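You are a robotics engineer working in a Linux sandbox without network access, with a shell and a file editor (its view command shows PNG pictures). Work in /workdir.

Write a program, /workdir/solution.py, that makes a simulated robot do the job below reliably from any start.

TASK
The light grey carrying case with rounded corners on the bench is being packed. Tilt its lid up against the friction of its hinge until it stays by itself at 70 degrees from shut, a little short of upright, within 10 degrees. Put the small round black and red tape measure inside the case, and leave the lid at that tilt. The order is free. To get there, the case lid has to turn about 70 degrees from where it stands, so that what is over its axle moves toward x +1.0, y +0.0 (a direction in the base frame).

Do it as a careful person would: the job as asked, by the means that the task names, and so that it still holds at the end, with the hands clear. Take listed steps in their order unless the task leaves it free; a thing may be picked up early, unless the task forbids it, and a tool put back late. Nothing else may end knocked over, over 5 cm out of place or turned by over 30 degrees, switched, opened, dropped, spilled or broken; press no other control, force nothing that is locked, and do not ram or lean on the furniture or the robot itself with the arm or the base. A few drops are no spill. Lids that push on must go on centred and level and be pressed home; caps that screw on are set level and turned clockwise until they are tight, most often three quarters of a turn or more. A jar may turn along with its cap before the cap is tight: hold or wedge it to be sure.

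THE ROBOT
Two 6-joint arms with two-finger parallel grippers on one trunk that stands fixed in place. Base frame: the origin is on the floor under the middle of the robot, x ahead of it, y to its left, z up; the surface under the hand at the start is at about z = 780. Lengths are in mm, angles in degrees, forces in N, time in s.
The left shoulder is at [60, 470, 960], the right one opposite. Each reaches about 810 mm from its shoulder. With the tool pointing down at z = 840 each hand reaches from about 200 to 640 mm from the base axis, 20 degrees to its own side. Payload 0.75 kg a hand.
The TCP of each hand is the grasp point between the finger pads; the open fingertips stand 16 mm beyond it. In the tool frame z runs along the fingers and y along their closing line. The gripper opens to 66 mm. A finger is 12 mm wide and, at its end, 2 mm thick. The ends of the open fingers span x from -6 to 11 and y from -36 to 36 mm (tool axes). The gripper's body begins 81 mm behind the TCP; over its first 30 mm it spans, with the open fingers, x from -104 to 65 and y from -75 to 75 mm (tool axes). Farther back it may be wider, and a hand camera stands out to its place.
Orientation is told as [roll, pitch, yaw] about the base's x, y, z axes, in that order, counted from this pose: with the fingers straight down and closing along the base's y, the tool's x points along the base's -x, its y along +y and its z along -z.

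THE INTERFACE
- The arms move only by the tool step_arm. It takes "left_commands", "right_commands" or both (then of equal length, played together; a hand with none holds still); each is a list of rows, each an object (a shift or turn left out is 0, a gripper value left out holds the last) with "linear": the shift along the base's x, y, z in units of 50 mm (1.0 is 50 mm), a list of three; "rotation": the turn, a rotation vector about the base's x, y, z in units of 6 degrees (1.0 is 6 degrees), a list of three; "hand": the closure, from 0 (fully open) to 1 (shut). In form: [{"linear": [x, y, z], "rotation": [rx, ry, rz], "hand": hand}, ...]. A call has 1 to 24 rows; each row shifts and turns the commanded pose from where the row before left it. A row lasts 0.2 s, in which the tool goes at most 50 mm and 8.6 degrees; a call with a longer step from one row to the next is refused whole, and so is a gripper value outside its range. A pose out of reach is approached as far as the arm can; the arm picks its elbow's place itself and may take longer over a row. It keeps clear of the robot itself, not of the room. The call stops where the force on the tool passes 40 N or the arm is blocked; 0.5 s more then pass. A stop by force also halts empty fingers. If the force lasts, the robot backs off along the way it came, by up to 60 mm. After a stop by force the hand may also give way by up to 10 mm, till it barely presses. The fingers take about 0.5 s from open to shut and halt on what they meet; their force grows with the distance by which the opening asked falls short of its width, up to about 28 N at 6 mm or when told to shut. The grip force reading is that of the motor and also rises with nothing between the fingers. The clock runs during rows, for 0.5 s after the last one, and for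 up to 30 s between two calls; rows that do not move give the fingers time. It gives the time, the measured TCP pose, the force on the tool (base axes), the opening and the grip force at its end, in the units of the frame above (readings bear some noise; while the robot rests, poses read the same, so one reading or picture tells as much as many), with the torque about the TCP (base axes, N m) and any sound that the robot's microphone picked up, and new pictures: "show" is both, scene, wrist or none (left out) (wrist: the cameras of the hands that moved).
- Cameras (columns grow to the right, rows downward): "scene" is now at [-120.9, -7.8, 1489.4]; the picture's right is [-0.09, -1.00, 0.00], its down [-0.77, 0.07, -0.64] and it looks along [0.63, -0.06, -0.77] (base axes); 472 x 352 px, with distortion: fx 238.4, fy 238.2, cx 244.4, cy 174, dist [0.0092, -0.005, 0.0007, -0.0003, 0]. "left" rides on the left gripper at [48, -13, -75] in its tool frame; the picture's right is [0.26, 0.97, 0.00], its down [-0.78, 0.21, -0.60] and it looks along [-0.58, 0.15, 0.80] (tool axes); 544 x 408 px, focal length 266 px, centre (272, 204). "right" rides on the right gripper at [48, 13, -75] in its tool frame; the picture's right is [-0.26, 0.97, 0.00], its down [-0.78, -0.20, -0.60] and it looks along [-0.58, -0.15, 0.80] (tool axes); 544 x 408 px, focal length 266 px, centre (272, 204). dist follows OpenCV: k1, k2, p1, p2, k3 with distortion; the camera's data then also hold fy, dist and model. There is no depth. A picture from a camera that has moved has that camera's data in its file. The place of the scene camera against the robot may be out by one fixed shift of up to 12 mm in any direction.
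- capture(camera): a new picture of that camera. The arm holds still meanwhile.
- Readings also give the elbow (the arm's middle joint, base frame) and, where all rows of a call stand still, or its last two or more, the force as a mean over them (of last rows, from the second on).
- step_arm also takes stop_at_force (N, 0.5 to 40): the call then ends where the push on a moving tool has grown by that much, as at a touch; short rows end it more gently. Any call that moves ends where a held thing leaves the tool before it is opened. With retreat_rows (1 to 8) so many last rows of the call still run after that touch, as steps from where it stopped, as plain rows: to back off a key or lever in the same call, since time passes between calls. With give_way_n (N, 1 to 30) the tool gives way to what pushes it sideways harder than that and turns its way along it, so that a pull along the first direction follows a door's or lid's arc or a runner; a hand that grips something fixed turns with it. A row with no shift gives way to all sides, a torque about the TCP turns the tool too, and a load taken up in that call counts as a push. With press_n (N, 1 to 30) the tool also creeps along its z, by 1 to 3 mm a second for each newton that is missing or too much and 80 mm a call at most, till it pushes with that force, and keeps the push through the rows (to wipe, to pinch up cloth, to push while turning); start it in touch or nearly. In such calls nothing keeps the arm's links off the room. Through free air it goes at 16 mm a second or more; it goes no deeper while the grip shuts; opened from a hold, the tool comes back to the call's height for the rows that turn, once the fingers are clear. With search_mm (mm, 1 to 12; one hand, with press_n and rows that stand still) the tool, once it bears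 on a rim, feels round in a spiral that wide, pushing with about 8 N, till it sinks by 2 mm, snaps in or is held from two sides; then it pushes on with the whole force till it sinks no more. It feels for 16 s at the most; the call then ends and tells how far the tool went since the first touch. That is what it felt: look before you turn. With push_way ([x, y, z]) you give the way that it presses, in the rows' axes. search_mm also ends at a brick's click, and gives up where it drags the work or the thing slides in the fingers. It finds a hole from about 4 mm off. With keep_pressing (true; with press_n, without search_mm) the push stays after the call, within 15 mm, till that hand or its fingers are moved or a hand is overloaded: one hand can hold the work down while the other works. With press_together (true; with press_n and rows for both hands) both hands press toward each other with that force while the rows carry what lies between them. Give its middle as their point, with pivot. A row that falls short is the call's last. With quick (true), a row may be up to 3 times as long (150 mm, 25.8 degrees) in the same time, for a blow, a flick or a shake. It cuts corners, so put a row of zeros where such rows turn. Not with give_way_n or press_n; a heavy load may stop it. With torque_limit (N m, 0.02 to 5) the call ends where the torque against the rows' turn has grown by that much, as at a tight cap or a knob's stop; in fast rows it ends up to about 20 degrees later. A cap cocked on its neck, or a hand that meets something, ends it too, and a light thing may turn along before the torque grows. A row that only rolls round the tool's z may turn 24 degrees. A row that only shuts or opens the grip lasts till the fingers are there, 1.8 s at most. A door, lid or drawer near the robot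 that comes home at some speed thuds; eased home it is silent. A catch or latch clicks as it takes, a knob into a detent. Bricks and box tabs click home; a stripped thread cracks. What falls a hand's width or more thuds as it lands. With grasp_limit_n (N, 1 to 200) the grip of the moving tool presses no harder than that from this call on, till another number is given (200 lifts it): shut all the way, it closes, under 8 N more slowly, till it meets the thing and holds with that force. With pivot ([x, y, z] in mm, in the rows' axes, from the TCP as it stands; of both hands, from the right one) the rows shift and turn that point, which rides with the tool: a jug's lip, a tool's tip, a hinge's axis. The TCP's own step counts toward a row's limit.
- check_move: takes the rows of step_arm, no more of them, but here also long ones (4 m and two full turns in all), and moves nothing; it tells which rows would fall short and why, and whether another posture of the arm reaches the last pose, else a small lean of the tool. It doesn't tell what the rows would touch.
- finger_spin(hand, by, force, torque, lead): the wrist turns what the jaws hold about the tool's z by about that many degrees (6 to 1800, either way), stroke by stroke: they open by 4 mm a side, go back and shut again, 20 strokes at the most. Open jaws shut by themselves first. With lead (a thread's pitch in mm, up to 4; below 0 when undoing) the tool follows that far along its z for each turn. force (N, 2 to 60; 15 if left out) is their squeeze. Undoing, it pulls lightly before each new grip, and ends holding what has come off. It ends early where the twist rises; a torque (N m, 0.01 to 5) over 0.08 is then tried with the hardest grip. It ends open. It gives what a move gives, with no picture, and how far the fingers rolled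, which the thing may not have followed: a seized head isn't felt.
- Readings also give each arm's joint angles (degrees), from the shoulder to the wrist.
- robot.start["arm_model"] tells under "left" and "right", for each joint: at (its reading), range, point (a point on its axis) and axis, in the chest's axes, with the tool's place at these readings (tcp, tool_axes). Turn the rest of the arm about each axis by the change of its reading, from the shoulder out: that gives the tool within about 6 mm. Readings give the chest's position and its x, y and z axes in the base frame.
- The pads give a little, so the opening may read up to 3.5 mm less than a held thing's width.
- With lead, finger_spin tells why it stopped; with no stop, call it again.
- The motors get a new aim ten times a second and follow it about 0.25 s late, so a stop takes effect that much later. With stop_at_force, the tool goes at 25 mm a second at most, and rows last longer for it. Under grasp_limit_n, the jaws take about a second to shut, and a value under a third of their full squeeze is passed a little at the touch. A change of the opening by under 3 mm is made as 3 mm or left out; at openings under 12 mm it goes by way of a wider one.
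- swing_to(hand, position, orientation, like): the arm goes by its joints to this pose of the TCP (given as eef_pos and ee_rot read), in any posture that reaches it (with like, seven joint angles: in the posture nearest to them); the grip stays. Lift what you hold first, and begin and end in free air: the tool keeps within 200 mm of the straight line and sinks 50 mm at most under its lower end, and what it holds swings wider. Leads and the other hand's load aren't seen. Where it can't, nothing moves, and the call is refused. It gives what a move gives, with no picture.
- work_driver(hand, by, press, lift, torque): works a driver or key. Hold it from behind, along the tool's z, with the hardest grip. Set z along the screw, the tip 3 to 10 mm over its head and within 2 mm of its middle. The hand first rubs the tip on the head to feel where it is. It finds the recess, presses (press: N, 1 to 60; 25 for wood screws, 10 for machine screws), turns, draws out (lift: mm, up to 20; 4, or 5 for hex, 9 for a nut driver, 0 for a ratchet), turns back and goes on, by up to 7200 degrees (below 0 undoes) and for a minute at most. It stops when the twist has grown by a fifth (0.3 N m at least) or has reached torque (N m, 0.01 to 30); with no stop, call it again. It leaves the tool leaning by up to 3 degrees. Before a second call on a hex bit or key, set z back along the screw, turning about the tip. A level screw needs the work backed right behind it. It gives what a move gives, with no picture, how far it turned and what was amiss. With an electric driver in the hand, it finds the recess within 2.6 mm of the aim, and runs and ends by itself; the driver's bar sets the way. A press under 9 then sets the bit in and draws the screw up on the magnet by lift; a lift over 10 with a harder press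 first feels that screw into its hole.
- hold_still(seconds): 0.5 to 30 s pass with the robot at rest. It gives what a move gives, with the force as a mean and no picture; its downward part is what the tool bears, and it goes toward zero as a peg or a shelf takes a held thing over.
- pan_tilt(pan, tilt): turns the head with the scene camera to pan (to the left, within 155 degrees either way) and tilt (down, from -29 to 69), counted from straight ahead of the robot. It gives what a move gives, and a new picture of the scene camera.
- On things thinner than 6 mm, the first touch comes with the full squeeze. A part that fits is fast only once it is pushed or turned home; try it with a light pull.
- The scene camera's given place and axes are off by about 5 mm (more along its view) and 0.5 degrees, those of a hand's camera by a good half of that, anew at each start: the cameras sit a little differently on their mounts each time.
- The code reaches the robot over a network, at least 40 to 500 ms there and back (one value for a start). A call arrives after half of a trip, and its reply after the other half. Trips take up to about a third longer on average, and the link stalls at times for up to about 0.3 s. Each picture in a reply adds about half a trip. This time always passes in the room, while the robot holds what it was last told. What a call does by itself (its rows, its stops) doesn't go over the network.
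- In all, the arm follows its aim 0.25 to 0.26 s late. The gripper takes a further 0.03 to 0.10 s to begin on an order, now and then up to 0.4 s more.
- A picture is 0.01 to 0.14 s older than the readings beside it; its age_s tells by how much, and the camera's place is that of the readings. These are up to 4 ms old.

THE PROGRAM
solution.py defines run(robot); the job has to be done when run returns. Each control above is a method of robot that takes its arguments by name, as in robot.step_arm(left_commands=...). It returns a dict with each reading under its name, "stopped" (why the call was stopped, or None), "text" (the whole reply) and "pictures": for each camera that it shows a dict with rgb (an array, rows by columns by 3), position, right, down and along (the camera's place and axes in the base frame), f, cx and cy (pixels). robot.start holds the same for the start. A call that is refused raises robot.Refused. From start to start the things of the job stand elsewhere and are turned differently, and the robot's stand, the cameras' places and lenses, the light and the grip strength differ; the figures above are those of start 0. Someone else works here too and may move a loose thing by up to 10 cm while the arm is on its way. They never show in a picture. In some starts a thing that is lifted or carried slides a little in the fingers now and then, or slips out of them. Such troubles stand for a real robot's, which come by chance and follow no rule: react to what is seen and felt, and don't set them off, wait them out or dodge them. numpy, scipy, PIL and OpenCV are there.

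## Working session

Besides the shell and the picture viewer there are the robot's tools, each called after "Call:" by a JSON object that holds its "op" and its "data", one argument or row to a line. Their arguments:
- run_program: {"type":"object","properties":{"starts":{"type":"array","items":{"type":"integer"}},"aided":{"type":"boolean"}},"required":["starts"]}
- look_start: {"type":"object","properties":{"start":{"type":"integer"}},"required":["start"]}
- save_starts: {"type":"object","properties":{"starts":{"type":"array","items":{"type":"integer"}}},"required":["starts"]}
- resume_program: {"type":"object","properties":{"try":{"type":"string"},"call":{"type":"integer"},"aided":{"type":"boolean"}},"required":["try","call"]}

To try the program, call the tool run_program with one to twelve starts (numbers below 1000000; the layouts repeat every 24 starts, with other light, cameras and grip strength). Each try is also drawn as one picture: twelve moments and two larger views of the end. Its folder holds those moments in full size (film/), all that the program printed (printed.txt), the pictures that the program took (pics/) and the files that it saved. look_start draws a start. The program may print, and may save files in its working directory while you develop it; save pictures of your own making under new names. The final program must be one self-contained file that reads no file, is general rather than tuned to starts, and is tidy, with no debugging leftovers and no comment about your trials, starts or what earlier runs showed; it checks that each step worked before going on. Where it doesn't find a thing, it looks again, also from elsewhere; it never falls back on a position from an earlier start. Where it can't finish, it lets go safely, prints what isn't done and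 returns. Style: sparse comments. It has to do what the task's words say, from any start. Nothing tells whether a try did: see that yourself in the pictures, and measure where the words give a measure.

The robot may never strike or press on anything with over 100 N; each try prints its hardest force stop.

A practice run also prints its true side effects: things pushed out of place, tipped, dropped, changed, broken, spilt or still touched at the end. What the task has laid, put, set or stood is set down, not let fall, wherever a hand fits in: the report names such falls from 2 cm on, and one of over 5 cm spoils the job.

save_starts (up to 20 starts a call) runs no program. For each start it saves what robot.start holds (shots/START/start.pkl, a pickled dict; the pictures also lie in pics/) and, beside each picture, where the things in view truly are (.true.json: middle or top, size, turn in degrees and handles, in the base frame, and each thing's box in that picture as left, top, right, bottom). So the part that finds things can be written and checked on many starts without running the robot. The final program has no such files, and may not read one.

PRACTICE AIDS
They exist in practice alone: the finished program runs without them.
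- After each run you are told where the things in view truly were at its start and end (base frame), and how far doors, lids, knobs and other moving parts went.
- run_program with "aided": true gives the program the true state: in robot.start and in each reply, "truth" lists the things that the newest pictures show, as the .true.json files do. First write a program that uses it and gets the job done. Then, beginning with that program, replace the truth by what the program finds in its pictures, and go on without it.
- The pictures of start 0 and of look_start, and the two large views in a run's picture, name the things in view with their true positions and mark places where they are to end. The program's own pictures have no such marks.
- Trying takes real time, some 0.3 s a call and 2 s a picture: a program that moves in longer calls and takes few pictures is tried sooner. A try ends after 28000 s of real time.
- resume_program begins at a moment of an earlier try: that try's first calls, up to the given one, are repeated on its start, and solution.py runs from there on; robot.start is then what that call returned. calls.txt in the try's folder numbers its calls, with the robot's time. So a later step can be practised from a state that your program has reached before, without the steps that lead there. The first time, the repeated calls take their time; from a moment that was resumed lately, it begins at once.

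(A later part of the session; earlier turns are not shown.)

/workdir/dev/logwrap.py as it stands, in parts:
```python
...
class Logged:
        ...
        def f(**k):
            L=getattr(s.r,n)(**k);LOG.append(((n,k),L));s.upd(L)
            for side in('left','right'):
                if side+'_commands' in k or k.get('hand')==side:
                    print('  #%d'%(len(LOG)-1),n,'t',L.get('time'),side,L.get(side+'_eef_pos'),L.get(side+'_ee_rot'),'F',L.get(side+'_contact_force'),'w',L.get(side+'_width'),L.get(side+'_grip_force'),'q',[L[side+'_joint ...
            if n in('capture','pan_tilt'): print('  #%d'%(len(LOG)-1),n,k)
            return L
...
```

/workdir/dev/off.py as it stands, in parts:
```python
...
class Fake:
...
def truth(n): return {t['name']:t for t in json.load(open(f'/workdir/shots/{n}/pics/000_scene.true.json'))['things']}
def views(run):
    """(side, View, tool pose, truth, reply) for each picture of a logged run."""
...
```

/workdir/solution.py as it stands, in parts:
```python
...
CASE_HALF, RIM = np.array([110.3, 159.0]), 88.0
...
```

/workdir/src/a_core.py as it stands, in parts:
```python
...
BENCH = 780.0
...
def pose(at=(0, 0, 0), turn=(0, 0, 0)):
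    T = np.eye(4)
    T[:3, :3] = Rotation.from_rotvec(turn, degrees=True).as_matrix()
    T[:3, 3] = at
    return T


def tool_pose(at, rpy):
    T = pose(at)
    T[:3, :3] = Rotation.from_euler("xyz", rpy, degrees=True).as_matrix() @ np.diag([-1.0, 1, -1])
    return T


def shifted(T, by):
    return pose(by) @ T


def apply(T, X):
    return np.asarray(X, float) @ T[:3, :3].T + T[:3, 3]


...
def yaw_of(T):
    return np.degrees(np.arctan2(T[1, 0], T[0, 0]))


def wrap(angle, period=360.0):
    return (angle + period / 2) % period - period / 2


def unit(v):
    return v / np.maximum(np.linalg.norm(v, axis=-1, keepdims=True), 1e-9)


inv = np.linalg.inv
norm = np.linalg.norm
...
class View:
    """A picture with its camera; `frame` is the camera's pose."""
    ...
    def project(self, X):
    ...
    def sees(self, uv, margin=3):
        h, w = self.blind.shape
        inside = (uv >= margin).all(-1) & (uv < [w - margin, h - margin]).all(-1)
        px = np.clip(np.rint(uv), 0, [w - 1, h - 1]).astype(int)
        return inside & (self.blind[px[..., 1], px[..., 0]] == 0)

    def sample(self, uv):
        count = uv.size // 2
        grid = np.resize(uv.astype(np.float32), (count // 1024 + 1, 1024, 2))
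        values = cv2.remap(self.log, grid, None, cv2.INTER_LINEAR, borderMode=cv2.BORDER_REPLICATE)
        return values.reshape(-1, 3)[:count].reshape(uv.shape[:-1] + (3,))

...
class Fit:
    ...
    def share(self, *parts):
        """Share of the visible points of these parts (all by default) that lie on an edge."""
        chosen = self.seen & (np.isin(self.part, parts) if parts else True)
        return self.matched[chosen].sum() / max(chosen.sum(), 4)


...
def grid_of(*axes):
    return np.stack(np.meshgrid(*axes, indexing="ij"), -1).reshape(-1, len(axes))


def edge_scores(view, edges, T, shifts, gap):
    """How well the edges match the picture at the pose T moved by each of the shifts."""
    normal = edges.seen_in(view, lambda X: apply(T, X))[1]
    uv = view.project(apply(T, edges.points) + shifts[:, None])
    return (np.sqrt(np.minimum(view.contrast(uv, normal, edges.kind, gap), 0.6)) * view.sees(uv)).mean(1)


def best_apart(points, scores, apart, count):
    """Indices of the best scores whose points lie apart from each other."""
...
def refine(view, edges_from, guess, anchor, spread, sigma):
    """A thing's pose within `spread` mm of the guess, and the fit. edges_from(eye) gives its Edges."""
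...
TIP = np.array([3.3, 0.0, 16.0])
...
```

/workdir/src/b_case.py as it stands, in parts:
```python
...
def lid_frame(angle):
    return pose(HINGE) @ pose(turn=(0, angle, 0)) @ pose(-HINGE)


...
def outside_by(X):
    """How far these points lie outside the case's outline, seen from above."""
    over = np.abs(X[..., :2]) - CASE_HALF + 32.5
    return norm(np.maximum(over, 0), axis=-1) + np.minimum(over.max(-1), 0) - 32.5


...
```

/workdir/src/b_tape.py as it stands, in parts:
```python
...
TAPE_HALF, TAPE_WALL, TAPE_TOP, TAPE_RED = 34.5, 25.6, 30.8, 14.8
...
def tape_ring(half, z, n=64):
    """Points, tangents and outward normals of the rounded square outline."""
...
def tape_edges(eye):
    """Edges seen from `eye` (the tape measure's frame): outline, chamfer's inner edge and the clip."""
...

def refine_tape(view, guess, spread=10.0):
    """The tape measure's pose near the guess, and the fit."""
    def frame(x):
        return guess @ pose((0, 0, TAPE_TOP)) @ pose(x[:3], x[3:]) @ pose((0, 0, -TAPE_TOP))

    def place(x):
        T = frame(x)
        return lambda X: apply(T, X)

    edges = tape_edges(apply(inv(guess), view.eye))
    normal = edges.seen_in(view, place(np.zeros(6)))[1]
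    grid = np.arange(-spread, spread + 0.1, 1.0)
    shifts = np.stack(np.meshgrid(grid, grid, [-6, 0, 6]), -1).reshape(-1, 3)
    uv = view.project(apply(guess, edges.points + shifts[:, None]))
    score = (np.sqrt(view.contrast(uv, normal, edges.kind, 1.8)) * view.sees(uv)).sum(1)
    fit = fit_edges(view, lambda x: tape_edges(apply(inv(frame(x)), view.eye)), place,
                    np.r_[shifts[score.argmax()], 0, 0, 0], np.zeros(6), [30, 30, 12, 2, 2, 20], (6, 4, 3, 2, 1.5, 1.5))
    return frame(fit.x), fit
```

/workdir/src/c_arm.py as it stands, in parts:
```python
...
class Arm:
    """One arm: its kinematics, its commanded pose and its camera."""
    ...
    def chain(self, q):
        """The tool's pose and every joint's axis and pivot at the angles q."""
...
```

View /workdir/dev/m0.png

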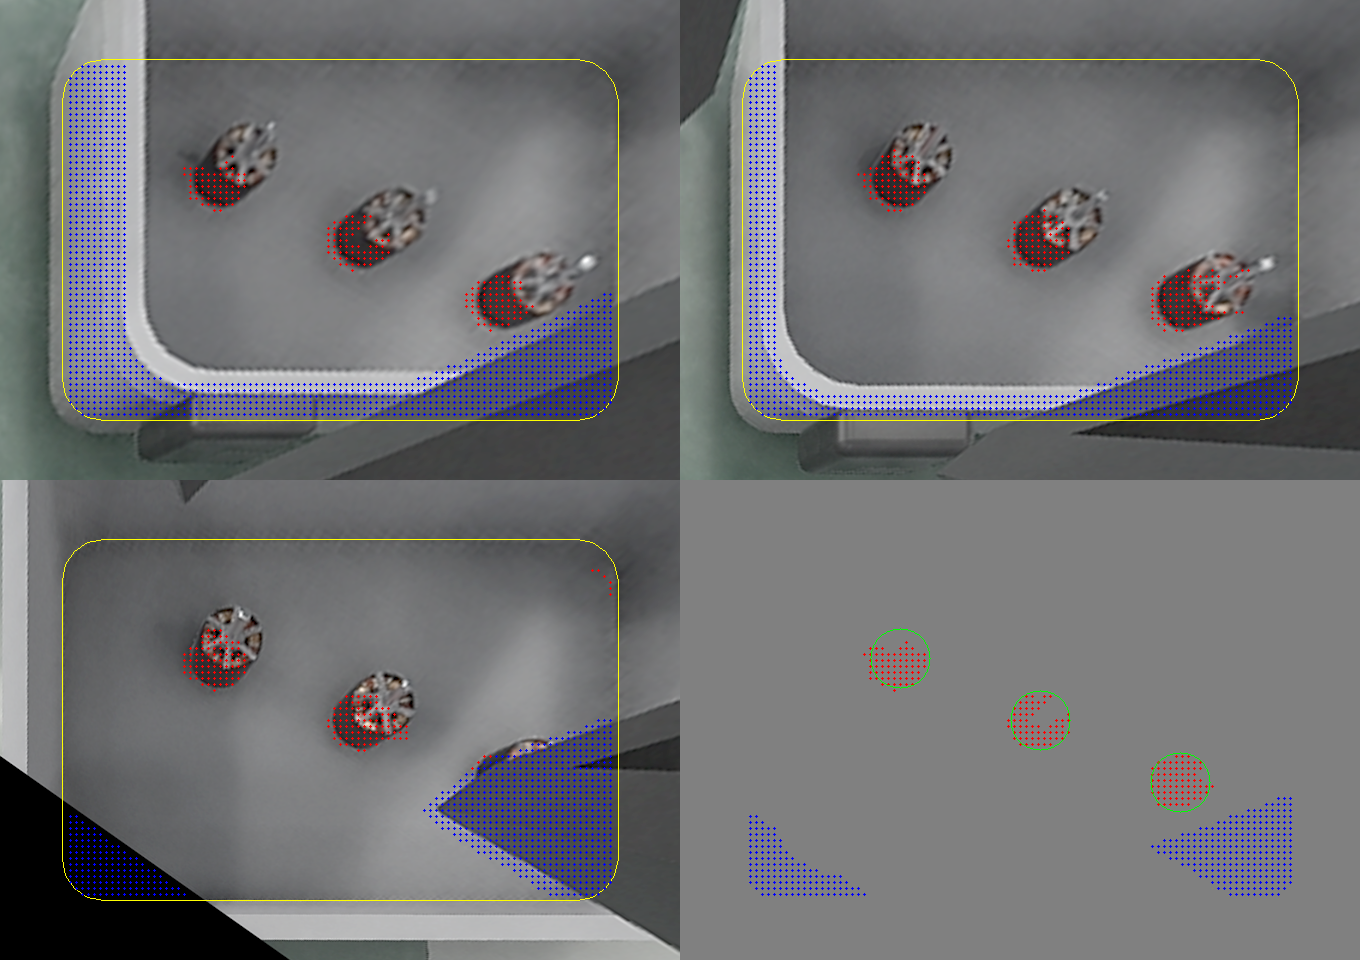

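```bash
cd /workdir; cat > dev/t18.py <<'EOF'
exec(open('/workdir/dev/off.py').read())
a=Arm(Fake(0),'left');T,ax,pv=a.chain(a.joints);print(pv,apply(inv(T),pv[4]),norm(pv[2]-pv[1]),norm(pv[4]-pv[2]))
for e in (2,10,20,30,40,50): print(e,norm(np.diff(a.chain(np.array([0,0,e,0,0,0.]))[2][[1,4]],axis=0)))
def line(a,b,n): return np.linspace(a,b,n)
F=np.concatenate([line((-1.5,36,16),(-26,65,-53),6),line((8,36,16),(24,66,-58),6),[(-26,75,-81),(26,75,-81),(26,30,-81),(65,30,-81),(-104,25,-81),(-65,25,-81),(-104,25,-150)]])
HAND=np.concatenate([F,F*[1,-1,1]])
def box(side,up): return np.hypot(np.maximum(side,0),np.maximum(up,0))+np.minimum(np.maximum(side,up),0)
def room(X,angle):
    out=outside_by(X);inset=np.interp(X[...,2],[FLOOR,RIM],[20,WALL+1])
    L=apply(inv(lid_frame(angle)),X)
    return np.minimum(box(np.maximum(out,-inset-out),X[...,2]-RIM),box(outside_by(L),np.abs(L[...,2]-106)-18))
mot=np.array([[31,60],[0,-10],[-31,-80.]])
def things(X): return box(norm(X[...,None,:2]-mot,axis=-1).min(-1)-15,X[...,2]-40)
for c in ((503,-82),(503,-32),(553,-32)):
  res=[]
  P=grid_of(np.arange(-60,61,3.),np.arange(-110,111,3.),[FLOOR]);ring=tape_ring(34.5,2,16)[0]
  for yaw in range(-180,180,10):
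    X=P[:,None]+apply(pose(turn=(0,0,yaw)),ring);ct=np.minimum(room(X,70),things(X)).min(1);Q=P[ct>0];ct=ct[ct>0]
    for p in (0,-4,-8,-12,-16):
        G=pose(turn=(0,0,yaw))@tool_pose((-13,0,14),(0,p,0))@pose(-TIP)
        H=np.concatenate([apply(G,HAND),apply(G,HAND)+apply(pose(turn=(0,0,yaw)),[-9,0,-5])]);X=Q[:,None]+H
        ch=np.minimum(room(X,70),things(X)).min(1)
        d=norm(Q+apply(G,apply(inv(T),pv[4]))+[*c,780]-pv[1],axis=1);s=np.where(d<592,np.minimum(ct,ch),-99);k=s.argmax();res.append((round(s[k],1),yaw,p,*Q[k,:2],round(ct[k],1),round(ch[k],1),round(d[k])))
  print(c);[print('  ',np.array(r)) for r in sorted(res,reverse=True)[:12]]
EOF
python3 dev/t18.py
```

```text
[[  60.1  469.8  911.9]
 [  60.1  469.8  960. ]
 [  26.7  469.7 1264. ]
 [ 210.1  470.  1343.7]
 [ 301.8  470.1 1383.6]
 [ 301.3  470.1 1278.9]] [  -0.    -0.  -199.7] 305.8184104618689 299.986286549342
2 603.8394481471927
10 605.7696237652597
20 604.0328013517372
30 597.6993557817774
40 586.8175023576669
50 571.470083973899
(503, -82)
   [  6.9 -90.  -16.  -24.   70.    7.1   6.9 590. ]
   [  3.2 -10.  -16.  -24.   67.    6.    3.2 591. ]
   [  3.2 -80.  -16.  -21.   61.    3.2   3.2 591. ]
   [  3.1   0.  -16.  -30.   73.   12.8   3.1 591. ]
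   [  2.5 -90.  -12.  -27.   82.   11.1   2.5 590. ]
   [  1.8 -80.  -12.  -21.   79.    5.3   1.8 590. ]
   [   1.7 -100.   -16.   -36.    70.    18.3    1.7  591. ]
   [ -0.7 -70.  -12.  -18.   73.    0.5  -0.7 592. ]
   [ -0.9 -10.  -12.  -33.   73.   15.8  -0.9 591. ]
   [ -1.6   0.  -12.  -39.   85.   17.1  -1.6 585. ]
   [ -1.6 -20.  -16.  -18.   67.    0.7  -1.6 587. ]
   [ -1.8  10.  -16.  -33.   85.   18.7  -1.8 590. ]
(503, -32)
   [ 17.1   0.    0.  -39.   64.   17.1  18.  592. ]
   [ 17.1   0.   -4.  -36.   55.   17.9  17.1 591. ]
   [ 14.9   0.   -8.  -33.   49.   15.9  14.9 587. ]
   [ 12.7   0.  -12.  -30.   46.   12.8  12.7 582. ]
   [ 12.4 -10.   -4.  -30.   61.   12.4  12.4 587. ]
   [ 11.5  10.    0.  -36.   70.   17.   11.5 591. ]
   [ 11.2  10.   -4.  -30.   64.   11.2  12.4 591. ]
   [ 10.5 -90.    0.  -21.   91.   10.5  11.6 585. ]
   [ 10.3 -10.    0.  -36.   67.   18.   10.3 590. ]
   [ 10.    0.  -16.  -27.   49.   10.   10.7 572. ]
   [  9.5 -10.   -8.  -27.   61.    9.5  10.2 577. ]
   [  9.4  10.   -8.  -27.   58.    9.4  10.2 590. ]
(553, -32)
   [  9.    0.  -16.  -27.   67.    9.5   9.  591. ]
   [  5.2 -90.  -16.  -24.   76.    6.9   5.2 591. ]
   [  3.7 -10.  -16.  -21.   61.    3.7   6.2 591. ]
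   [  2.7 -80.  -16.  -21.   73.    2.7   2.9 586. ]
   [  2.4   0.  -12.  -33.   76.   15.9   2.4 590. ]
   [  2.1 -10.  -12.  -30.   70.   12.3   2.1 590. ]
   [  1.8  10.  -16.  -21.   85.    6.8   1.8 591. ]
   [  1.4 -80.  -12.  -24.   79.    7.9   1.4 592. ]
   [  0.1 -90.  -12.  -30.   82.   14.    0.1 592. ]
   [ -0.4 -20.  -12.  -24.   67.    5.9  -0.4 592. ]
   [ -1.6 -20.  -16.  -18.   67.    0.7  -1.6 583. ]
   [  -1.6 -100.   -16.   -36.    82.    19.5   -1.6  588. ]
```

```bash
cd /workdir; python3 - <<'EOF'
s=open('dev/t18.py').read()
s=s.replace("for p in (0,-4,-8,-12,-16):","for p,r in grid_of((0,-4,-8,-12,-16),(-8,-4,0,4,8)):").replace("(0,p,0)","(r,p,0)").replace("yaw,p,*Q","yaw,p,r,*Q").replace("d<592","d<598").replace("(-13,0,14)","(-13,0,16)").replace("range(-180,180,10)","range(-120,40,10)").replace("[:12]","[:8]")
open('dev/t18.py','w').write(s)
EOF
python3 dev/t18.py | tail -27
```

```text
(503, -82)
   [ 10.8   0.   -8.   -8.  -30.   58.   11.6  10.8 598. ]
   [ 10.    0.  -12.   -8.  -27.   49.   10.   11.3 598. ]
   [  9.9   0.  -12.   -4.  -30.   64.   11.8   9.9 596. ]
   [  9.4 -10.   -8.   -8.  -33.   55.   14.1   9.4 597. ]
   [  9.    0.  -16.   -4.  -27.   55.    9.   10.3 596. ]
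   [  9.  -90.  -16.   -4.  -27.   73.    9.8   9.  597. ]
   [  8.2  10.   -8.   -8.  -27.   64.    8.2   8.5 598. ]
   [  8.  -10.  -12.   -8.  -27.   46.    8.7   8.  597. ]
(503, -32)
   [ 17.2   0.   -4.    0.  -36.   49.   18.9  17.2 595. ]
   [ 17.1   0.    0.    0.  -39.   58.   17.1  19.1 596. ]
   [ 17.1   0.    0.   -4.  -39.   46.   17.1  18.6 594. ]
   [ 17.1   0.    0.   -8.  -39.   46.   17.1  18.4 583. ]
   [ 17.1   0.   -4.    4.  -36.   61.   17.5  17.1 598. ]
   [ 17.1   0.   -4.   -4.  -36.   49.   18.9  17.1 584. ]
   [ 16.8   0.    0.    4.  -39.   73.   17.1  16.8 596. ]
   [ 16.8   0.   -4.    8.  -36.   76.   18.9  16.8 598. ]
(553, -32)
   [ 12.    0.   -8.   -8.  -33.   52.   15.6  12.  597. ]
   [ 12.    0.  -12.   -4.  -30.   55.   12.   12.5 597. ]
   [ 10.8   0.  -12.   -8.  -30.   46.   12.8  10.8 592. ]
   [ 10.    0.  -16.   -4.  -27.   49.   10.   10.3 593. ]
   [  9.9 -10.   -8.   -8.  -30.   55.   11.1   9.9 596. ]
   [  9.3   0.  -16.    0.  -27.   67.    9.5   9.3 591. ]
   [  9.1   0.   -8.   -4.  -36.   64.   17.7   9.1 597. ]
   [  9.1   0.  -12.    0.  -30.   70.   13.1   9.1 597. ]
```

```bash
cd /workdir; python3 - <<'EOF'
s=open('dev/t18.py').read()
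a=s.index("for c in ((503")
s=s[:a]+'''
held=inv(tool_pose((-13,0,14),(0,0,0))@pose(-TIP));ring=apply(held,np.concatenate([tape_ring(33,0,16)[0],tape_ring(34.5,26,16)[0]]))
for c in ((503,-82),(503,-32),(553,-32)):
  res=[]
  P=grid_of(np.arange(-60,61,3.),np.arange(0,111,3.),[FLOOR])
  for yaw in range(-120,40,10):
    for p,r in grid_of((0,-4,-8,-12,-16,-20),(-6,-3,0,3,6)):
        G=pose(turn=(0,0,yaw))@tool_pose((0,0,0),(r,p,0));R=apply(G,ring);G=shifted(G,-np.r_[R.mean(0)[:2],R[:,2].min()]);R=apply(G,ring)
        X=P[:,None]+R*[1,1,.5];ct=np.minimum(room(X,70),things(X)).min(1);Q=P[ct>0];ct=ct[ct>0]
        H=np.concatenate([apply(G,HAND),apply(G,HAND)+apply(pose(turn=(0,0,yaw)),[-8,0,-2])]);X=Q[:,None]+H
        ch=np.minimum(room(X,70),things(X)).min(1)
        d=norm(Q+apply(G,apply(inv(T),pv[4]))+[*c,780]-pv[1],axis=1);s=np.where(d<595,np.minimum(ct,ch),-99);k=s.argmax();res.append((round(s[k],1),yaw,p,r,*Q[k,:2],round(ct[k],1),round(ch[k],1),round(d[k])))
  print(c);[print('  ',np.array(r)) for r in sorted(res,reverse=True)[:8]]
'''
open('dev/t18.py','w').write(s)
EOF
python3 dev/t18.py | tail -27
```

```text
(503, -82)
   [ 11.7   0.  -12.   -6.  -33.   57.   14.4  11.7 594. ]
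   [ 11.1   0.  -16.   -6.  -30.   48.   11.5  11.1 594. ]
   [ 10.1 -10.  -12.   -6.  -30.   54.   10.4  10.1 594. ]
   [  9.8   0.  -16.   -3.  -30.   60.   10.7   9.8 593. ]
   [  9.4 -90.  -20.   -6.  -33.   66.   14.8   9.4 593. ]
   [  8.8 -90.  -16.   -3.  -27.   75.    9.7   8.8 593. ]
   [  8.5 -90.  -16.   -6.  -33.   78.   15.5   8.5 595. ]
   [  8.4   0.  -20.   -6.  -27.   45.    8.5   8.4 590. ]
(503, -32)
   [ 18.5   0.   -4.    6.  -36.   75.   19.5  18.5 593. ]
   [ 18.5   0.   -4.    0.  -36.   51.   19.4  18.5 594. ]
   [ 18.5   0.   -4.   -6.  -36.   51.   19.3  18.5 577. ]
   [ 18.4   0.    0.   -3.  -39.   51.   18.4  18.8 593. ]
   [ 18.4   0.   -4.    3.  -36.   66.   18.8  18.4 591. ]
   [ 18.4   0.   -4.   -3.  -36.   48.   18.7  18.4 587. ]
   [ 18.3   0.    0.    0.  -39.   60.   18.3  19.8 595. ]
   [ 18.    0.    0.   -6.  -39.   48.   18.5  18.  587. ]
(553, -32)
   [ 12.4   0.  -12.   -6.  -33.   48.   15.   12.4 595. ]
   [ 11.5   0.   -8.   -6.  -36.   60.   17.6  11.5 594. ]
   [ 11.5   0.  -12.   -3.  -33.   60.   14.   11.5 594. ]
   [ 11.1   0.  -16.   -6.  -30.   45.   11.5  11.1 589. ]
   [ 10.1 -10.  -12.   -6.  -30.   48.   11.2  10.1 593. ]
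   [  9.9   0.  -16.    0.  -30.   60.   10.7   9.9 594. ]
   [  9.8   0.  -16.   -3.  -30.   48.   11.7   9.8 595. ]
   [  8.8   0.  -16.    3.  -27.   75.    8.8   8.8 594. ]
```

```bash
cd /workdir; python3 - <<'EOF'
s=open('src/b_tape.py').read()
s=s[:s.index("def refine_tape")]+'''def refine_tape(view, guess, spread=10.0, tilt=2.0):
    return refine(view, tape_edges, guess, np.array([0, 0, TAPE_TOP]), spread, [30, 30, 12, tilt, tilt, 20])


def redness(view, tape):
    """Share of the near wall's lower half that is redder than the top."""
    wall, _, out = tape_ring(TAPE_HALF, 0.5 * TAPE_RED)
    near = (unit(apply(inv(tape), view.eye) - wall) * out).sum(1) > 0.15
    low, top = (view.project(apply(tape, X)) for X in (wall[near], tape_ring(26, TAPE_TOP)[0]))
    red = view.sample(low[view.sees(low)]) @ [1, -0.5, -0.5] - np.median(view.sample(top) @ [1, -0.5, -0.5])
    return (red > 0.2).sum() / max(len(red), 6)


def find_tape(view, middle, radius):
    """The tape measure's pose within `radius` of a point of the surface under it, or None."""
    side = np.arange(-radius - 45, radius + 46, 3.0)
    cells = (grid_of(side, side, [0]) + middle).reshape(len(side), len(side), 3)
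    uv = view.project(cells + [0, 0, TAPE_TOP - 2])
    green = np.where(view.sees(uv), view.sample(uv)[..., 1], np.nan)
    score = np.zeros_like(green)
    for angle in np.radians(np.arange(0, 360, 15)):
        inner, outer = (np.roll(green, np.rint([r * np.cos(angle), r * np.sin(angle)]).astype(int), (0, 1)) for r in (9, 14))
        score += np.nan_to_num(np.clip(outer - inner, -0.3, 0.35)) / 24
    cells, score = cells[15:-15, 15:-15].reshape(-1, 3), score[15:-15, 15:-15].ravel()
    nudges = grid_of(np.arange(-8, 9, 2.0), np.arange(-8, 9, 2.0), [0])
    found = []
    for k in best_apart(cells, np.where(score > 0.08, score, -np.inf), 30, 6):
        turns = [pose(cells[k], (0, 0, yaw)) for yaw in range(0, 180, 6)]
        scores = np.array([edge_scores(view, tape_edges(apply(inv(T), view.eye)), T, nudges, 1.5) for T in turns])
        turn, nudge = np.unravel_index(scores.argmax(), scores.shape)
        tape, fit = refine_tape(view, shifted(turns[turn], nudges[nudge]), 5)
        if fit.seen.mean() > 0.6 and fit.share() > 0.5 and redness(view, tape) > 0.3:
            found.append((fit.share() + redness(view, tape), tape))
    return max(found, key=lambda f: f[0])[1] if found else None


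'''
open('src/b_tape.py','w').write(s)
EOF
cat > dev/t19.py <<'EOF'
exec(open('/workdir/dev/off.py').read())
import time
for n in range(40):
    v=View(Fake(n).start['pictures']['scene']);t=time.time();T=find_tape(v,np.array([550,0,BENCH]),450);tr=truth(n)['tape measure']
    if T is None:
        T=pose(tr['centre'][:2]+[780],(0,0,tr['yaw']));T,fit=refine_tape(v,T,15);print(n,'NONE',fit.share(),redness(v,T));continue
    fit=refine_tape(v,T,3)[1]
    print(n,T[:3,3]-[*tr['centre'][:2],780],'yaw %.0f share %.2f red %.2f t %.1f'%(wrap(yaw_of(T)-tr['yaw'],180),fit.share(),redness(v,T),time.time()-t))
for run in('008_start0','009_start0','007_start0'):
  for c,v,P,tr,k in views(run):
    if c=='left' and k<45:
        T=find_tape(v,np.array([360,150,BENCH]),130)
        print(run,k,None if T is None else (T[:3,3],round(wrap(yaw_of(T)+155,180)),round(refine_tape(v,T,3)[1].share(),2),round(redness(v,T),2)))
EOF
python3 dev/t19.py
```

```text
0 NONE 0.7966101694915254 0.6956521739130435
1 NONE 0.8205128205128205 0.8214285714285714
2 NONE 0.775 0.7727272727272727
3 NONE 0.7983193277310925 0.6521739130434783
4 [587.6 205.9  -2.7] yaw 41 share 0.76 red 0.48 t 0.6
5 NONE 0.7627118644067796 0.8260869565217391
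6 NONE 0.808 0.6521739130434783
7 NONE 0.8717948717948718 0.75
8 NONE 0.7692307692307693 0.782608695652174
9 NONE 0.8403361344537815 0.7037037037037037
10 NONE 0.7950819672131147 0.7272727272727273
11 NONE 0.7647058823529411 0.6153846153846154
12 NONE 0.8429752066115702 0.6666666666666666
13 NONE 0.8181818181818182 0.5384615384615384
14 NONE 0.7916666666666666 0.782608695652174
15 NONE 0.8571428571428571 0.6521739130434783
16 NONE 0.7380952380952381 0.5925925925925926
17 [-5.1 -0.8 -2.1] yaw 1 share 0.80 red 0.78 t 0.6
18 NONE 0.652542372881356 0.6956521739130435
19 NONE 0.8048780487804879 0.6538461538461539
20 NONE 0.7459016393442623 0.5
21 NONE 0.8512396694214877 0.6538461538461539
22 NONE 0.7768595041322314 0.6086956521739131
23 NONE 0.7333333333333333 0.7727272727272727
24 NONE 0.8 0.5909090909090909
25 NONE 0.7333333333333333 0.7407407407407407
26 NONE 0.8974358974358975 0.8695652173913043
27 NONE 0.725 0.5652173913043478
28 NONE 0.7213114754098361 0.6956521739130435
29 NONE 0.6837606837606838 0.8260869565217391
30 NONE 0.7580645161290323 0.5217391304347826
31 NONE 0.7966101694915254 0.39285714285714285
32 NONE 0.775 0.6818181818181818
33 NONE 0.8114754098360656 0.8076923076923077
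34 NONE 0.8083333333333333 0.2608695652173913
35 NONE 0.6722689075630253 0.5769230769230769
36 NONE 0.8416666666666667 0.7391304347826086
37 NONE 0.8067226890756303 0.6296296296296297
38 [614.9 197.1   1.2] yaw -7 share 0.63 red 0.60 t 0.6
39 NONE 0.8205128205128205 0.7391304347826086
008_start0 0 None
008_start0 29 (array([341.2, 158.2, 778.3]), 1, np.float64(0.94), np.float64(0.7))
008_start0 31 (array([335. , 148.7, 777.4]), 1, np.float64(0.94), np.float64(0.8))
008_start0 33 None
008_start0 35 None
009_start0 0 None
009_start0 42 (array([342.5, 156.8, 778.2]), 1, np.float64(0.96), np.float64(0.7))
009_start0 44 None
007_start0 0 None
007_start0 2 (array([340.5, 151.4, 780.8]), 1, np.float64(0.91), np.float64(0.73))
007_start0 7 (array([339.9, 149.9, 780.7]), 1, np.float64(0.95), np.float64(0.71))
007_start0 12 (array([339.3, 149.1, 781.1]), 0, np.float64(0.97), np.float64(0.73))
007_start0 17 (array([338.8, 148.2, 780.9]), 0, np.float64(1.0), np.float64(0.71))
007_start0 19 (array([338.8, 147.8, 781.3]), 0, np.float64(0.99), np.float64(0.73))
007_start0 21 (array([338.8, 148. , 781. ]), 0, np.float64(0.98), np.float64(0.73))
007_start0 23 (array([338.8, 147.9, 781. ]), 0, np.float64(0.98), np.float64(0.73))
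007_start0 25 (array([338.5, 147.8, 780.8]), 0, np.float64(0.97), np.float64(0.69))
007_start0 27 (array([339.1, 148. , 781.1]), 1, np.float64(0.98), np.float64(0.67))
007_start0 29 (array([340.4, 148.9, 781.1]), 2, np.float64(0.99), np.float64(0.67))
007_start0 31 (array([345.4, 152.6, 781. ]), 2, np.float64(0.97), np.float64(0.67))
007_start0 33 (array([349.1, 153.6, 781. ]), 2, np.float64(1.0), np.float64(0.67))
007_start0 35 (array([354.2, 157.5, 780.6]), 3, np.float64(1.0), np.float64(0.67))
007_start0 37 (array([354.8, 157.5, 780.8]), 3, np.float64(1.0), np.float64(0.67))
007_start0 39 None
007_start0 42 (array([353.8, 159.7, 780.8]), 3, np.float64(1.0), np.float64(0.67))
```

```bash
cd /workdir; ls . src dev runs; cat src/a_core.py
```

```text
.:
dev
pics
runs
shots
solution.py
src
start0

dev:
V.pkl
base.py
cam.py
case.pkl
crop.py
e1.py
e2.py
e3.py
e4.py
e5.py
e6.py
e7.py
fing.pkl
kin.py
logwrap.py
m0.png
m1.png
mont.py
off.py
summ.py
t1.py
t10.py
t11.py
t12.py
t13.py
t14.py
t15.py
t16.py
t17.py
t18.py
t19.py
t2.py
t3.py
t4.py
t5.py
t6.py
t7.py
t8.py
t9.py
v.png
v2.png
xs.pkl

runs:
003_start0
004_start0
005_start0
006_start0
007_start0
008_start0
009_start0

src:
a_core.py
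b_case.py
b_tape.py
c_arm.py
"""Tilts the case lid up to 70 degrees and puts the tape measure into the case."""
import cv2
import numpy as np
from scipy.spatial.transform import Rotation

BENCH = 780.0


class Trouble(Exception):
    """A step that could not be done."""


# ---------------------------------------------------------------- poses (4 x 4, mm and degrees)

def pose(at=(0, 0, 0), turn=(0, 0, 0)):
    T = np.eye(4)
    T[:3, :3] = Rotation.from_rotvec(turn, degrees=True).as_matrix()
    T[:3, 3] = at
    return T


def tool_pose(at, rpy):
    T = pose(at)
    T[:3, :3] = Rotation.from_euler("xyz", rpy, degrees=True).as_matrix() @ np.diag([-1.0, 1, -1])
    return T


def shifted(T, by):
    return pose(by) @ T


def apply(T, X):
    return np.asarray(X, float) @ T[:3, :3].T + T[:3, 3]


def turn_between(A, B):
    return Rotation.from_matrix(B[:3, :3] @ A[:3, :3].T).as_rotvec(degrees=True)


def blend(A, B, t):
    T = pose(turn=t * turn_between(A, B)) @ A
    T[:3, 3] = (1 - t) * A[:3, 3] + t * B[:3, 3]
    return T


def yaw_of(T):
    return np.degrees(np.arctan2(T[1, 0], T[0, 0]))


def wrap(angle, period=360.0):
    return (angle + period / 2) % period - period / 2


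def unit(v):
    return v / np.maximum(np.linalg.norm(v, axis=-1, keepdims=True), 1e-9)


inv = np.linalg.inv
norm = np.linalg.norm


# ---------------------------------------------------------------- pictures and edge fitting

class View:
    """A picture with its camera; `frame` is the camera's pose."""

    def __init__(self, pic, frame=None):
        self.rgb = np.asarray(pic["rgb"])
        self.f = np.array([pic["f"], pic.get("fy", pic["f"])])
        self.centre = np.array([pic["cx"], pic["cy"]]) - 0.5
        self.dist = np.asarray(pic.get("dist", np.zeros(5)), float)
        if frame is None:
            frame = pose(pic["position"])
            axes = np.array([pic["right"], pic["down"], pic["along"]], float).T
            frame[:3, :3] = Rotation.from_matrix(axes).as_matrix()
        self.frame = frame
        self.log = cv2.GaussianBlur(np.log(self.rgb.astype(np.float32) + 10), (0, 0), 0.7)
        self.blind = np.zeros(self.rgb.shape[:2], np.uint8)

    @property
    def eye(self):
        return self.frame[:3, 3]

    def project(self, X):
        c = (np.asarray(X, float) - self.eye) @ self.frame[:3, :3]
        depth = np.maximum(c[..., 2], 1.0)
        x, y = c[..., 0] / depth, c[..., 1] / depth
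        k1, k2, p1, p2, k3 = self.dist
        r = np.minimum(x * x + y * y, 3.0)
        x, y = x * k + 2 * p1 * x * y + p2 * (r + 2 * x * x), y * k + p1 * (r + 2 * y * y) + 2 * p2 * x * y
        return np.stack([x, y], -1) * self.f + self.centre

    def sees(self, uv, margin=3):
        h, w = self.blind.shape
        inside = (uv >= margin).all(-1) & (uv < [w - margin, h - margin]).all(-1)
        px = np.clip(np.rint(uv), 0, [w - 1, h - 1]).astype(int)
        return inside & (self.blind[px[..., 1], px[..., 0]] == 0)

    def sample(self, uv):
        count = uv.size // 2
        grid = np.resize(uv.astype(np.float32), (count // 1024 + 1, 1024, 2))
        values = cv2.remap(self.log, grid, None, cv2.INTER_LINEAR, borderMode=cv2.BORDER_REPLICATE)
        return values.reshape(-1, 3)[:count].reshape(uv.shape[:-1] + (3,))

    def contrast(self, uv, normal, kind, gap=0.8):
        """Strength of an edge of the given kind (see Edges) at these pixels."""
        before, after = self.sample(uv - gap * normal), self.sample(uv + gap * normal)
        step = after - before
        grey = step.mean(-1)
        colour = norm(step - grey[..., None], axis=-1)
        strength = np.where(kind == ANY, np.abs(grey), np.maximum(grey * kind, 0)) + 0.5 * colour
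        if (kind == LINE).any():
            sides = np.minimum(self.sample(uv - 2 * gap * normal), self.sample(uv + 2 * gap * normal))
            strength = np.where(kind == LINE, np.maximum((sides - self.sample(uv)).mean(-1), 0), strength)
        return strength


# Kinds of edge: either way, brighter or darker on the outer side, a thin dark line.
ANY, BRIGHTER, DARKER, LINE = 0, 1, -1, 2


class Edges:
    """Points on a thing's edges with their tangents, outer sides and kinds."""

    def __init__(self, parts):
        """parts: (points, tangents, outward, kind) each."""
        self.points, self.tangents, self.outward = (
            np.concatenate([np.broadcast_to(p[k], np.shape(p[0])) for p in parts]).astype(float) for k in range(3))
        self.kind = np.concatenate([np.full(len(p[0]), p[3]) for p in parts])
        self.part = np.concatenate([np.full(len(p[0]), i) for i, p in enumerate(parts)])

    def seen_in(self, view, place):
        uv = view.project(place(self.points))
        along = unit(view.project(place(self.points + 0.2 * self.tangents)) - uv)
        normal = along[:, ::-1] * [1, -1]
        out = view.project(place(self.points + 0.2 * self.outward)) - uv
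        return uv, np.where((normal * out).sum(-1, keepdims=True) < 0, -normal, normal)


def segment(a, b, n, outward, kind):
    a, b = np.array(a, float), np.array(b, float)
    return np.linspace(a, b, n), unit(b - a), np.array(outward, float), kind


class Fit:
    def __init__(self, x, edges, seen, matched, uv):
        self.x, self.part, self.seen, self.matched, self.uv = x, edges.part, seen, matched, uv

    def share(self, *parts):
        """Share of the visible points of these parts (all by default) that lie on an edge."""
        chosen = self.seen & (np.isin(self.part, parts) if parts else True)
        return self.matched[chosen].sum() / max(chosen.sum(), 4)


def fit_edges(view, edges_at, place_at, x, prior, sigma, reaches, floor=0.05):
    """Moves the parameters x till the edges lie on those in the picture.

    edges_at(x) gives the visible Edges, place_at(x) the function that takes them to the view's frame.
    """
    x, sigma = np.array(x, float), np.array(sigma, float)
    for reach in reaches:
        edges = edges_at(x)
        uv, normal = edges.seen_in(view, place_at(x))
        offsets = np.linspace(-reach, reach, 31)
        probes = uv[:, None] + offsets[:, None] * normal[:, None]
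        strength = view.contrast(probes, normal[:, None], edges.kind[:, None])
        peaks = np.zeros_like(strength)
        middle = strength[:, 1:-1]
        peaks[:, 1:-1] = middle * (middle >= strength[:, 2:]) * (middle >= strength[:, :-2]) * (middle > floor)
        best = (np.sqrt(peaks) * np.exp(-0.5 * (offsets / reach) ** 2) * view.sees(probes)).argmax(1)
        seen = view.sees(uv)
        found = seen & (best > 0)
        target = probes[np.arange(len(uv)), best]

        def misses(at):
            return ((view.project(place_at(at)(edges.points)) - target) * normal).sum(-1)

        J = np.stack([(misses(x + d) - misses(x)) / 0.01 for d in 0.01 * np.eye(len(x))], -1)
        for _ in range(4):
            miss = misses(x)
            weight = found / (1 + (miss / max(0.3 * reach, 0.5)) ** 2) ** 2
            H = J.T @ (weight[:, None] * J) + np.diag(sigma ** -2.0)
            x = x - np.linalg.solve(H, J.T @ (weight * miss) + (x - prior) / sigma ** 2)
    return Fit(x, edges, seen, found & (np.abs(misses(x)) < 0.9), view.project(place_at(x)(edges.points)))


def grid_of(*axes):
    return np.stack(np.meshgrid(*axes, indexing="ij"), -1).reshape(-1, len(axes))


def edge_scores(view, edges, T, shifts, gap):
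    """How well the edges match the picture at the pose T moved by each of the shifts."""
    normal = edges.seen_in(view, lambda X: apply(T, X))[1]
    uv = view.project(apply(T, edges.points) + shifts[:, None])
    return (np.sqrt(np.minimum(view.contrast(uv, normal, edges.kind, gap), 0.6)) * view.sees(uv)).mean(1)


def best_apart(points, scores, apart, count):
    """Indices of the best scores whose points lie apart from each other."""
    scores, chosen = np.array(scores, float), []
    while len(chosen) < count and np.isfinite(scores).any():
        chosen.append(scores.argmax())
        scores[norm(points - points[chosen[-1]], axis=1) < apart] = -np.inf
    return chosen


def refine(view, edges_from, guess, anchor, spread, sigma):
    """A thing's pose within `spread` mm of the guess, and the fit. edges_from(eye) gives its Edges."""
    def frame(x):
        return shifted(guess, x[:3]) @ pose(anchor) @ pose(turn=x[3:]) @ pose(-anchor)

    def edges_at(x):
        return edges_from(apply(inv(frame(x)), view.eye))

    def place_at(x):
        T = frame(x)
        return lambda X: apply(T, X)

    sight = apply(guess, anchor) - view.eye
    pixel = norm(sight) / view.f[0]
    step = max(spread / 9, pixel)
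    across = unit(np.cross(sight, [0, 0, 1]))
    axes = np.array([across, np.cross(unit(sight), across), unit(sight)])
    side = np.arange(-spread, spread + 0.1, step)
    shifts = grid_of(side, side, np.linspace(-spread, spread, 5)) @ axes
    scores = edge_scores(view, edges_at(np.zeros(6)), guess, shifts, max(0.7 * step / pixel, 1.5))
    reaches = [max(mm / pixel, 1.5) for mm in (7, 7, 5, 4, 3, 2, 1.5, 1, 0)]
    fits = [fit_edges(view, edges_at, place_at, np.r_[shifts[k], 0, 0, 0], np.zeros(6), sigma, reaches)
            for k in best_apart(shifts @ axes[:2].T, scores, 2.5 * step, 3)]
    fit = max(fits, key=lambda f: f.matched.sum())
    return frame(fit.x), fit


# ---------------------------------------------------------------- the fingers, as the hand's camera sees them

JAW = 33.0
TIP = np.array([3.3, 0.0, 16.0])


def finger_edges():
    """Edges of both open fingers, in the tool frame."""
    parts = []
    for side in (-1, 1):
        for a, b, n, outward, kind in (
                ((6.0, 0.0, 15.9), (0.0, 0.0, 15.8), 5, (0, 0, 1), BRIGHTER),
                ((-2.15, 0.16, 13.7), (-18.8, 4.6, -32.9), 20, (-1, 0, 0), BRIGHTER),
                ((8.7, 3.95, 12.5), (15.6, 17.89, -20.95), 16, (1, 1, 1), BRIGHTER),
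                ((0.76, 2.25, -4.5), (-14.2, 6.14, -47.5), 12, (-1, 0, 0), ANY)):
            a, b = ((np.array(p) + [0, JAW, 0]) * [1, side, 1] for p in (a, b))
            parts.append(segment(a, b, n, np.array(outward) * [1, side, 1], kind))
    return Edges(parts)


def finger_mask(view, tool, width):
    """Pixels that the fingers hide or border on."""
    outline = np.array([[8, 0, 16], [-1.5, 0, 16], [8, 2.7, 16], [-1.5, 2.7, 16], [-26, 6.5, -53], [-26, 32, -53],
                        [21, 5.5, -41], [21, 27, -41], [24, 8, -58], [24, 33, -58], [-24, 8, -62]])
    mask = np.zeros(view.rgb.shape[:2], np.uint8)
    for side in (-1, 1):
        uv = view.project(apply(tool, (outline + [0, width / 2, 0]) * [1, side, 1]))
        cv2.fillConvexPoly(mask, cv2.convexHull(np.clip(uv, -4000, 4000).astype(np.int32)), 1)
    return cv2.dilate(mask, np.ones((7, 7), np.uint8))


def calibrate_camera(pic, mount):
    """The camera's pose on the hand, found from the open fingers in its picture, or None."""
    view, edges = View(pic, mount), finger_edges()
    grid = np.arange(-9, 9.1, 1.2)
    shifts = np.stack(np.meshgrid(grid, grid, grid), -1).reshape(-1, 3)
    normal = edges.seen_in(view, lambda X: X)[1]
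    uv = view.project(edges.points + shifts[:, None])
    start = shifts[np.sqrt(view.contrast(uv, normal, edges.kind, 2.0)).mean(1).argmax()]
    fit = fit_edges(view, lambda x: edges, lambda x: lambda X: apply(pose(x[:3], x[3:]), X), np.r_[start, 0, 0, 0],
                    np.zeros(6), [8, 8, 8, 0.7, 0.7, 0.7], (5, 3, 2, 1.5))
    return inv(pose(fit.x[:3], fit.x[3:])) @ mount if fit.share() > 0.7 else None
```

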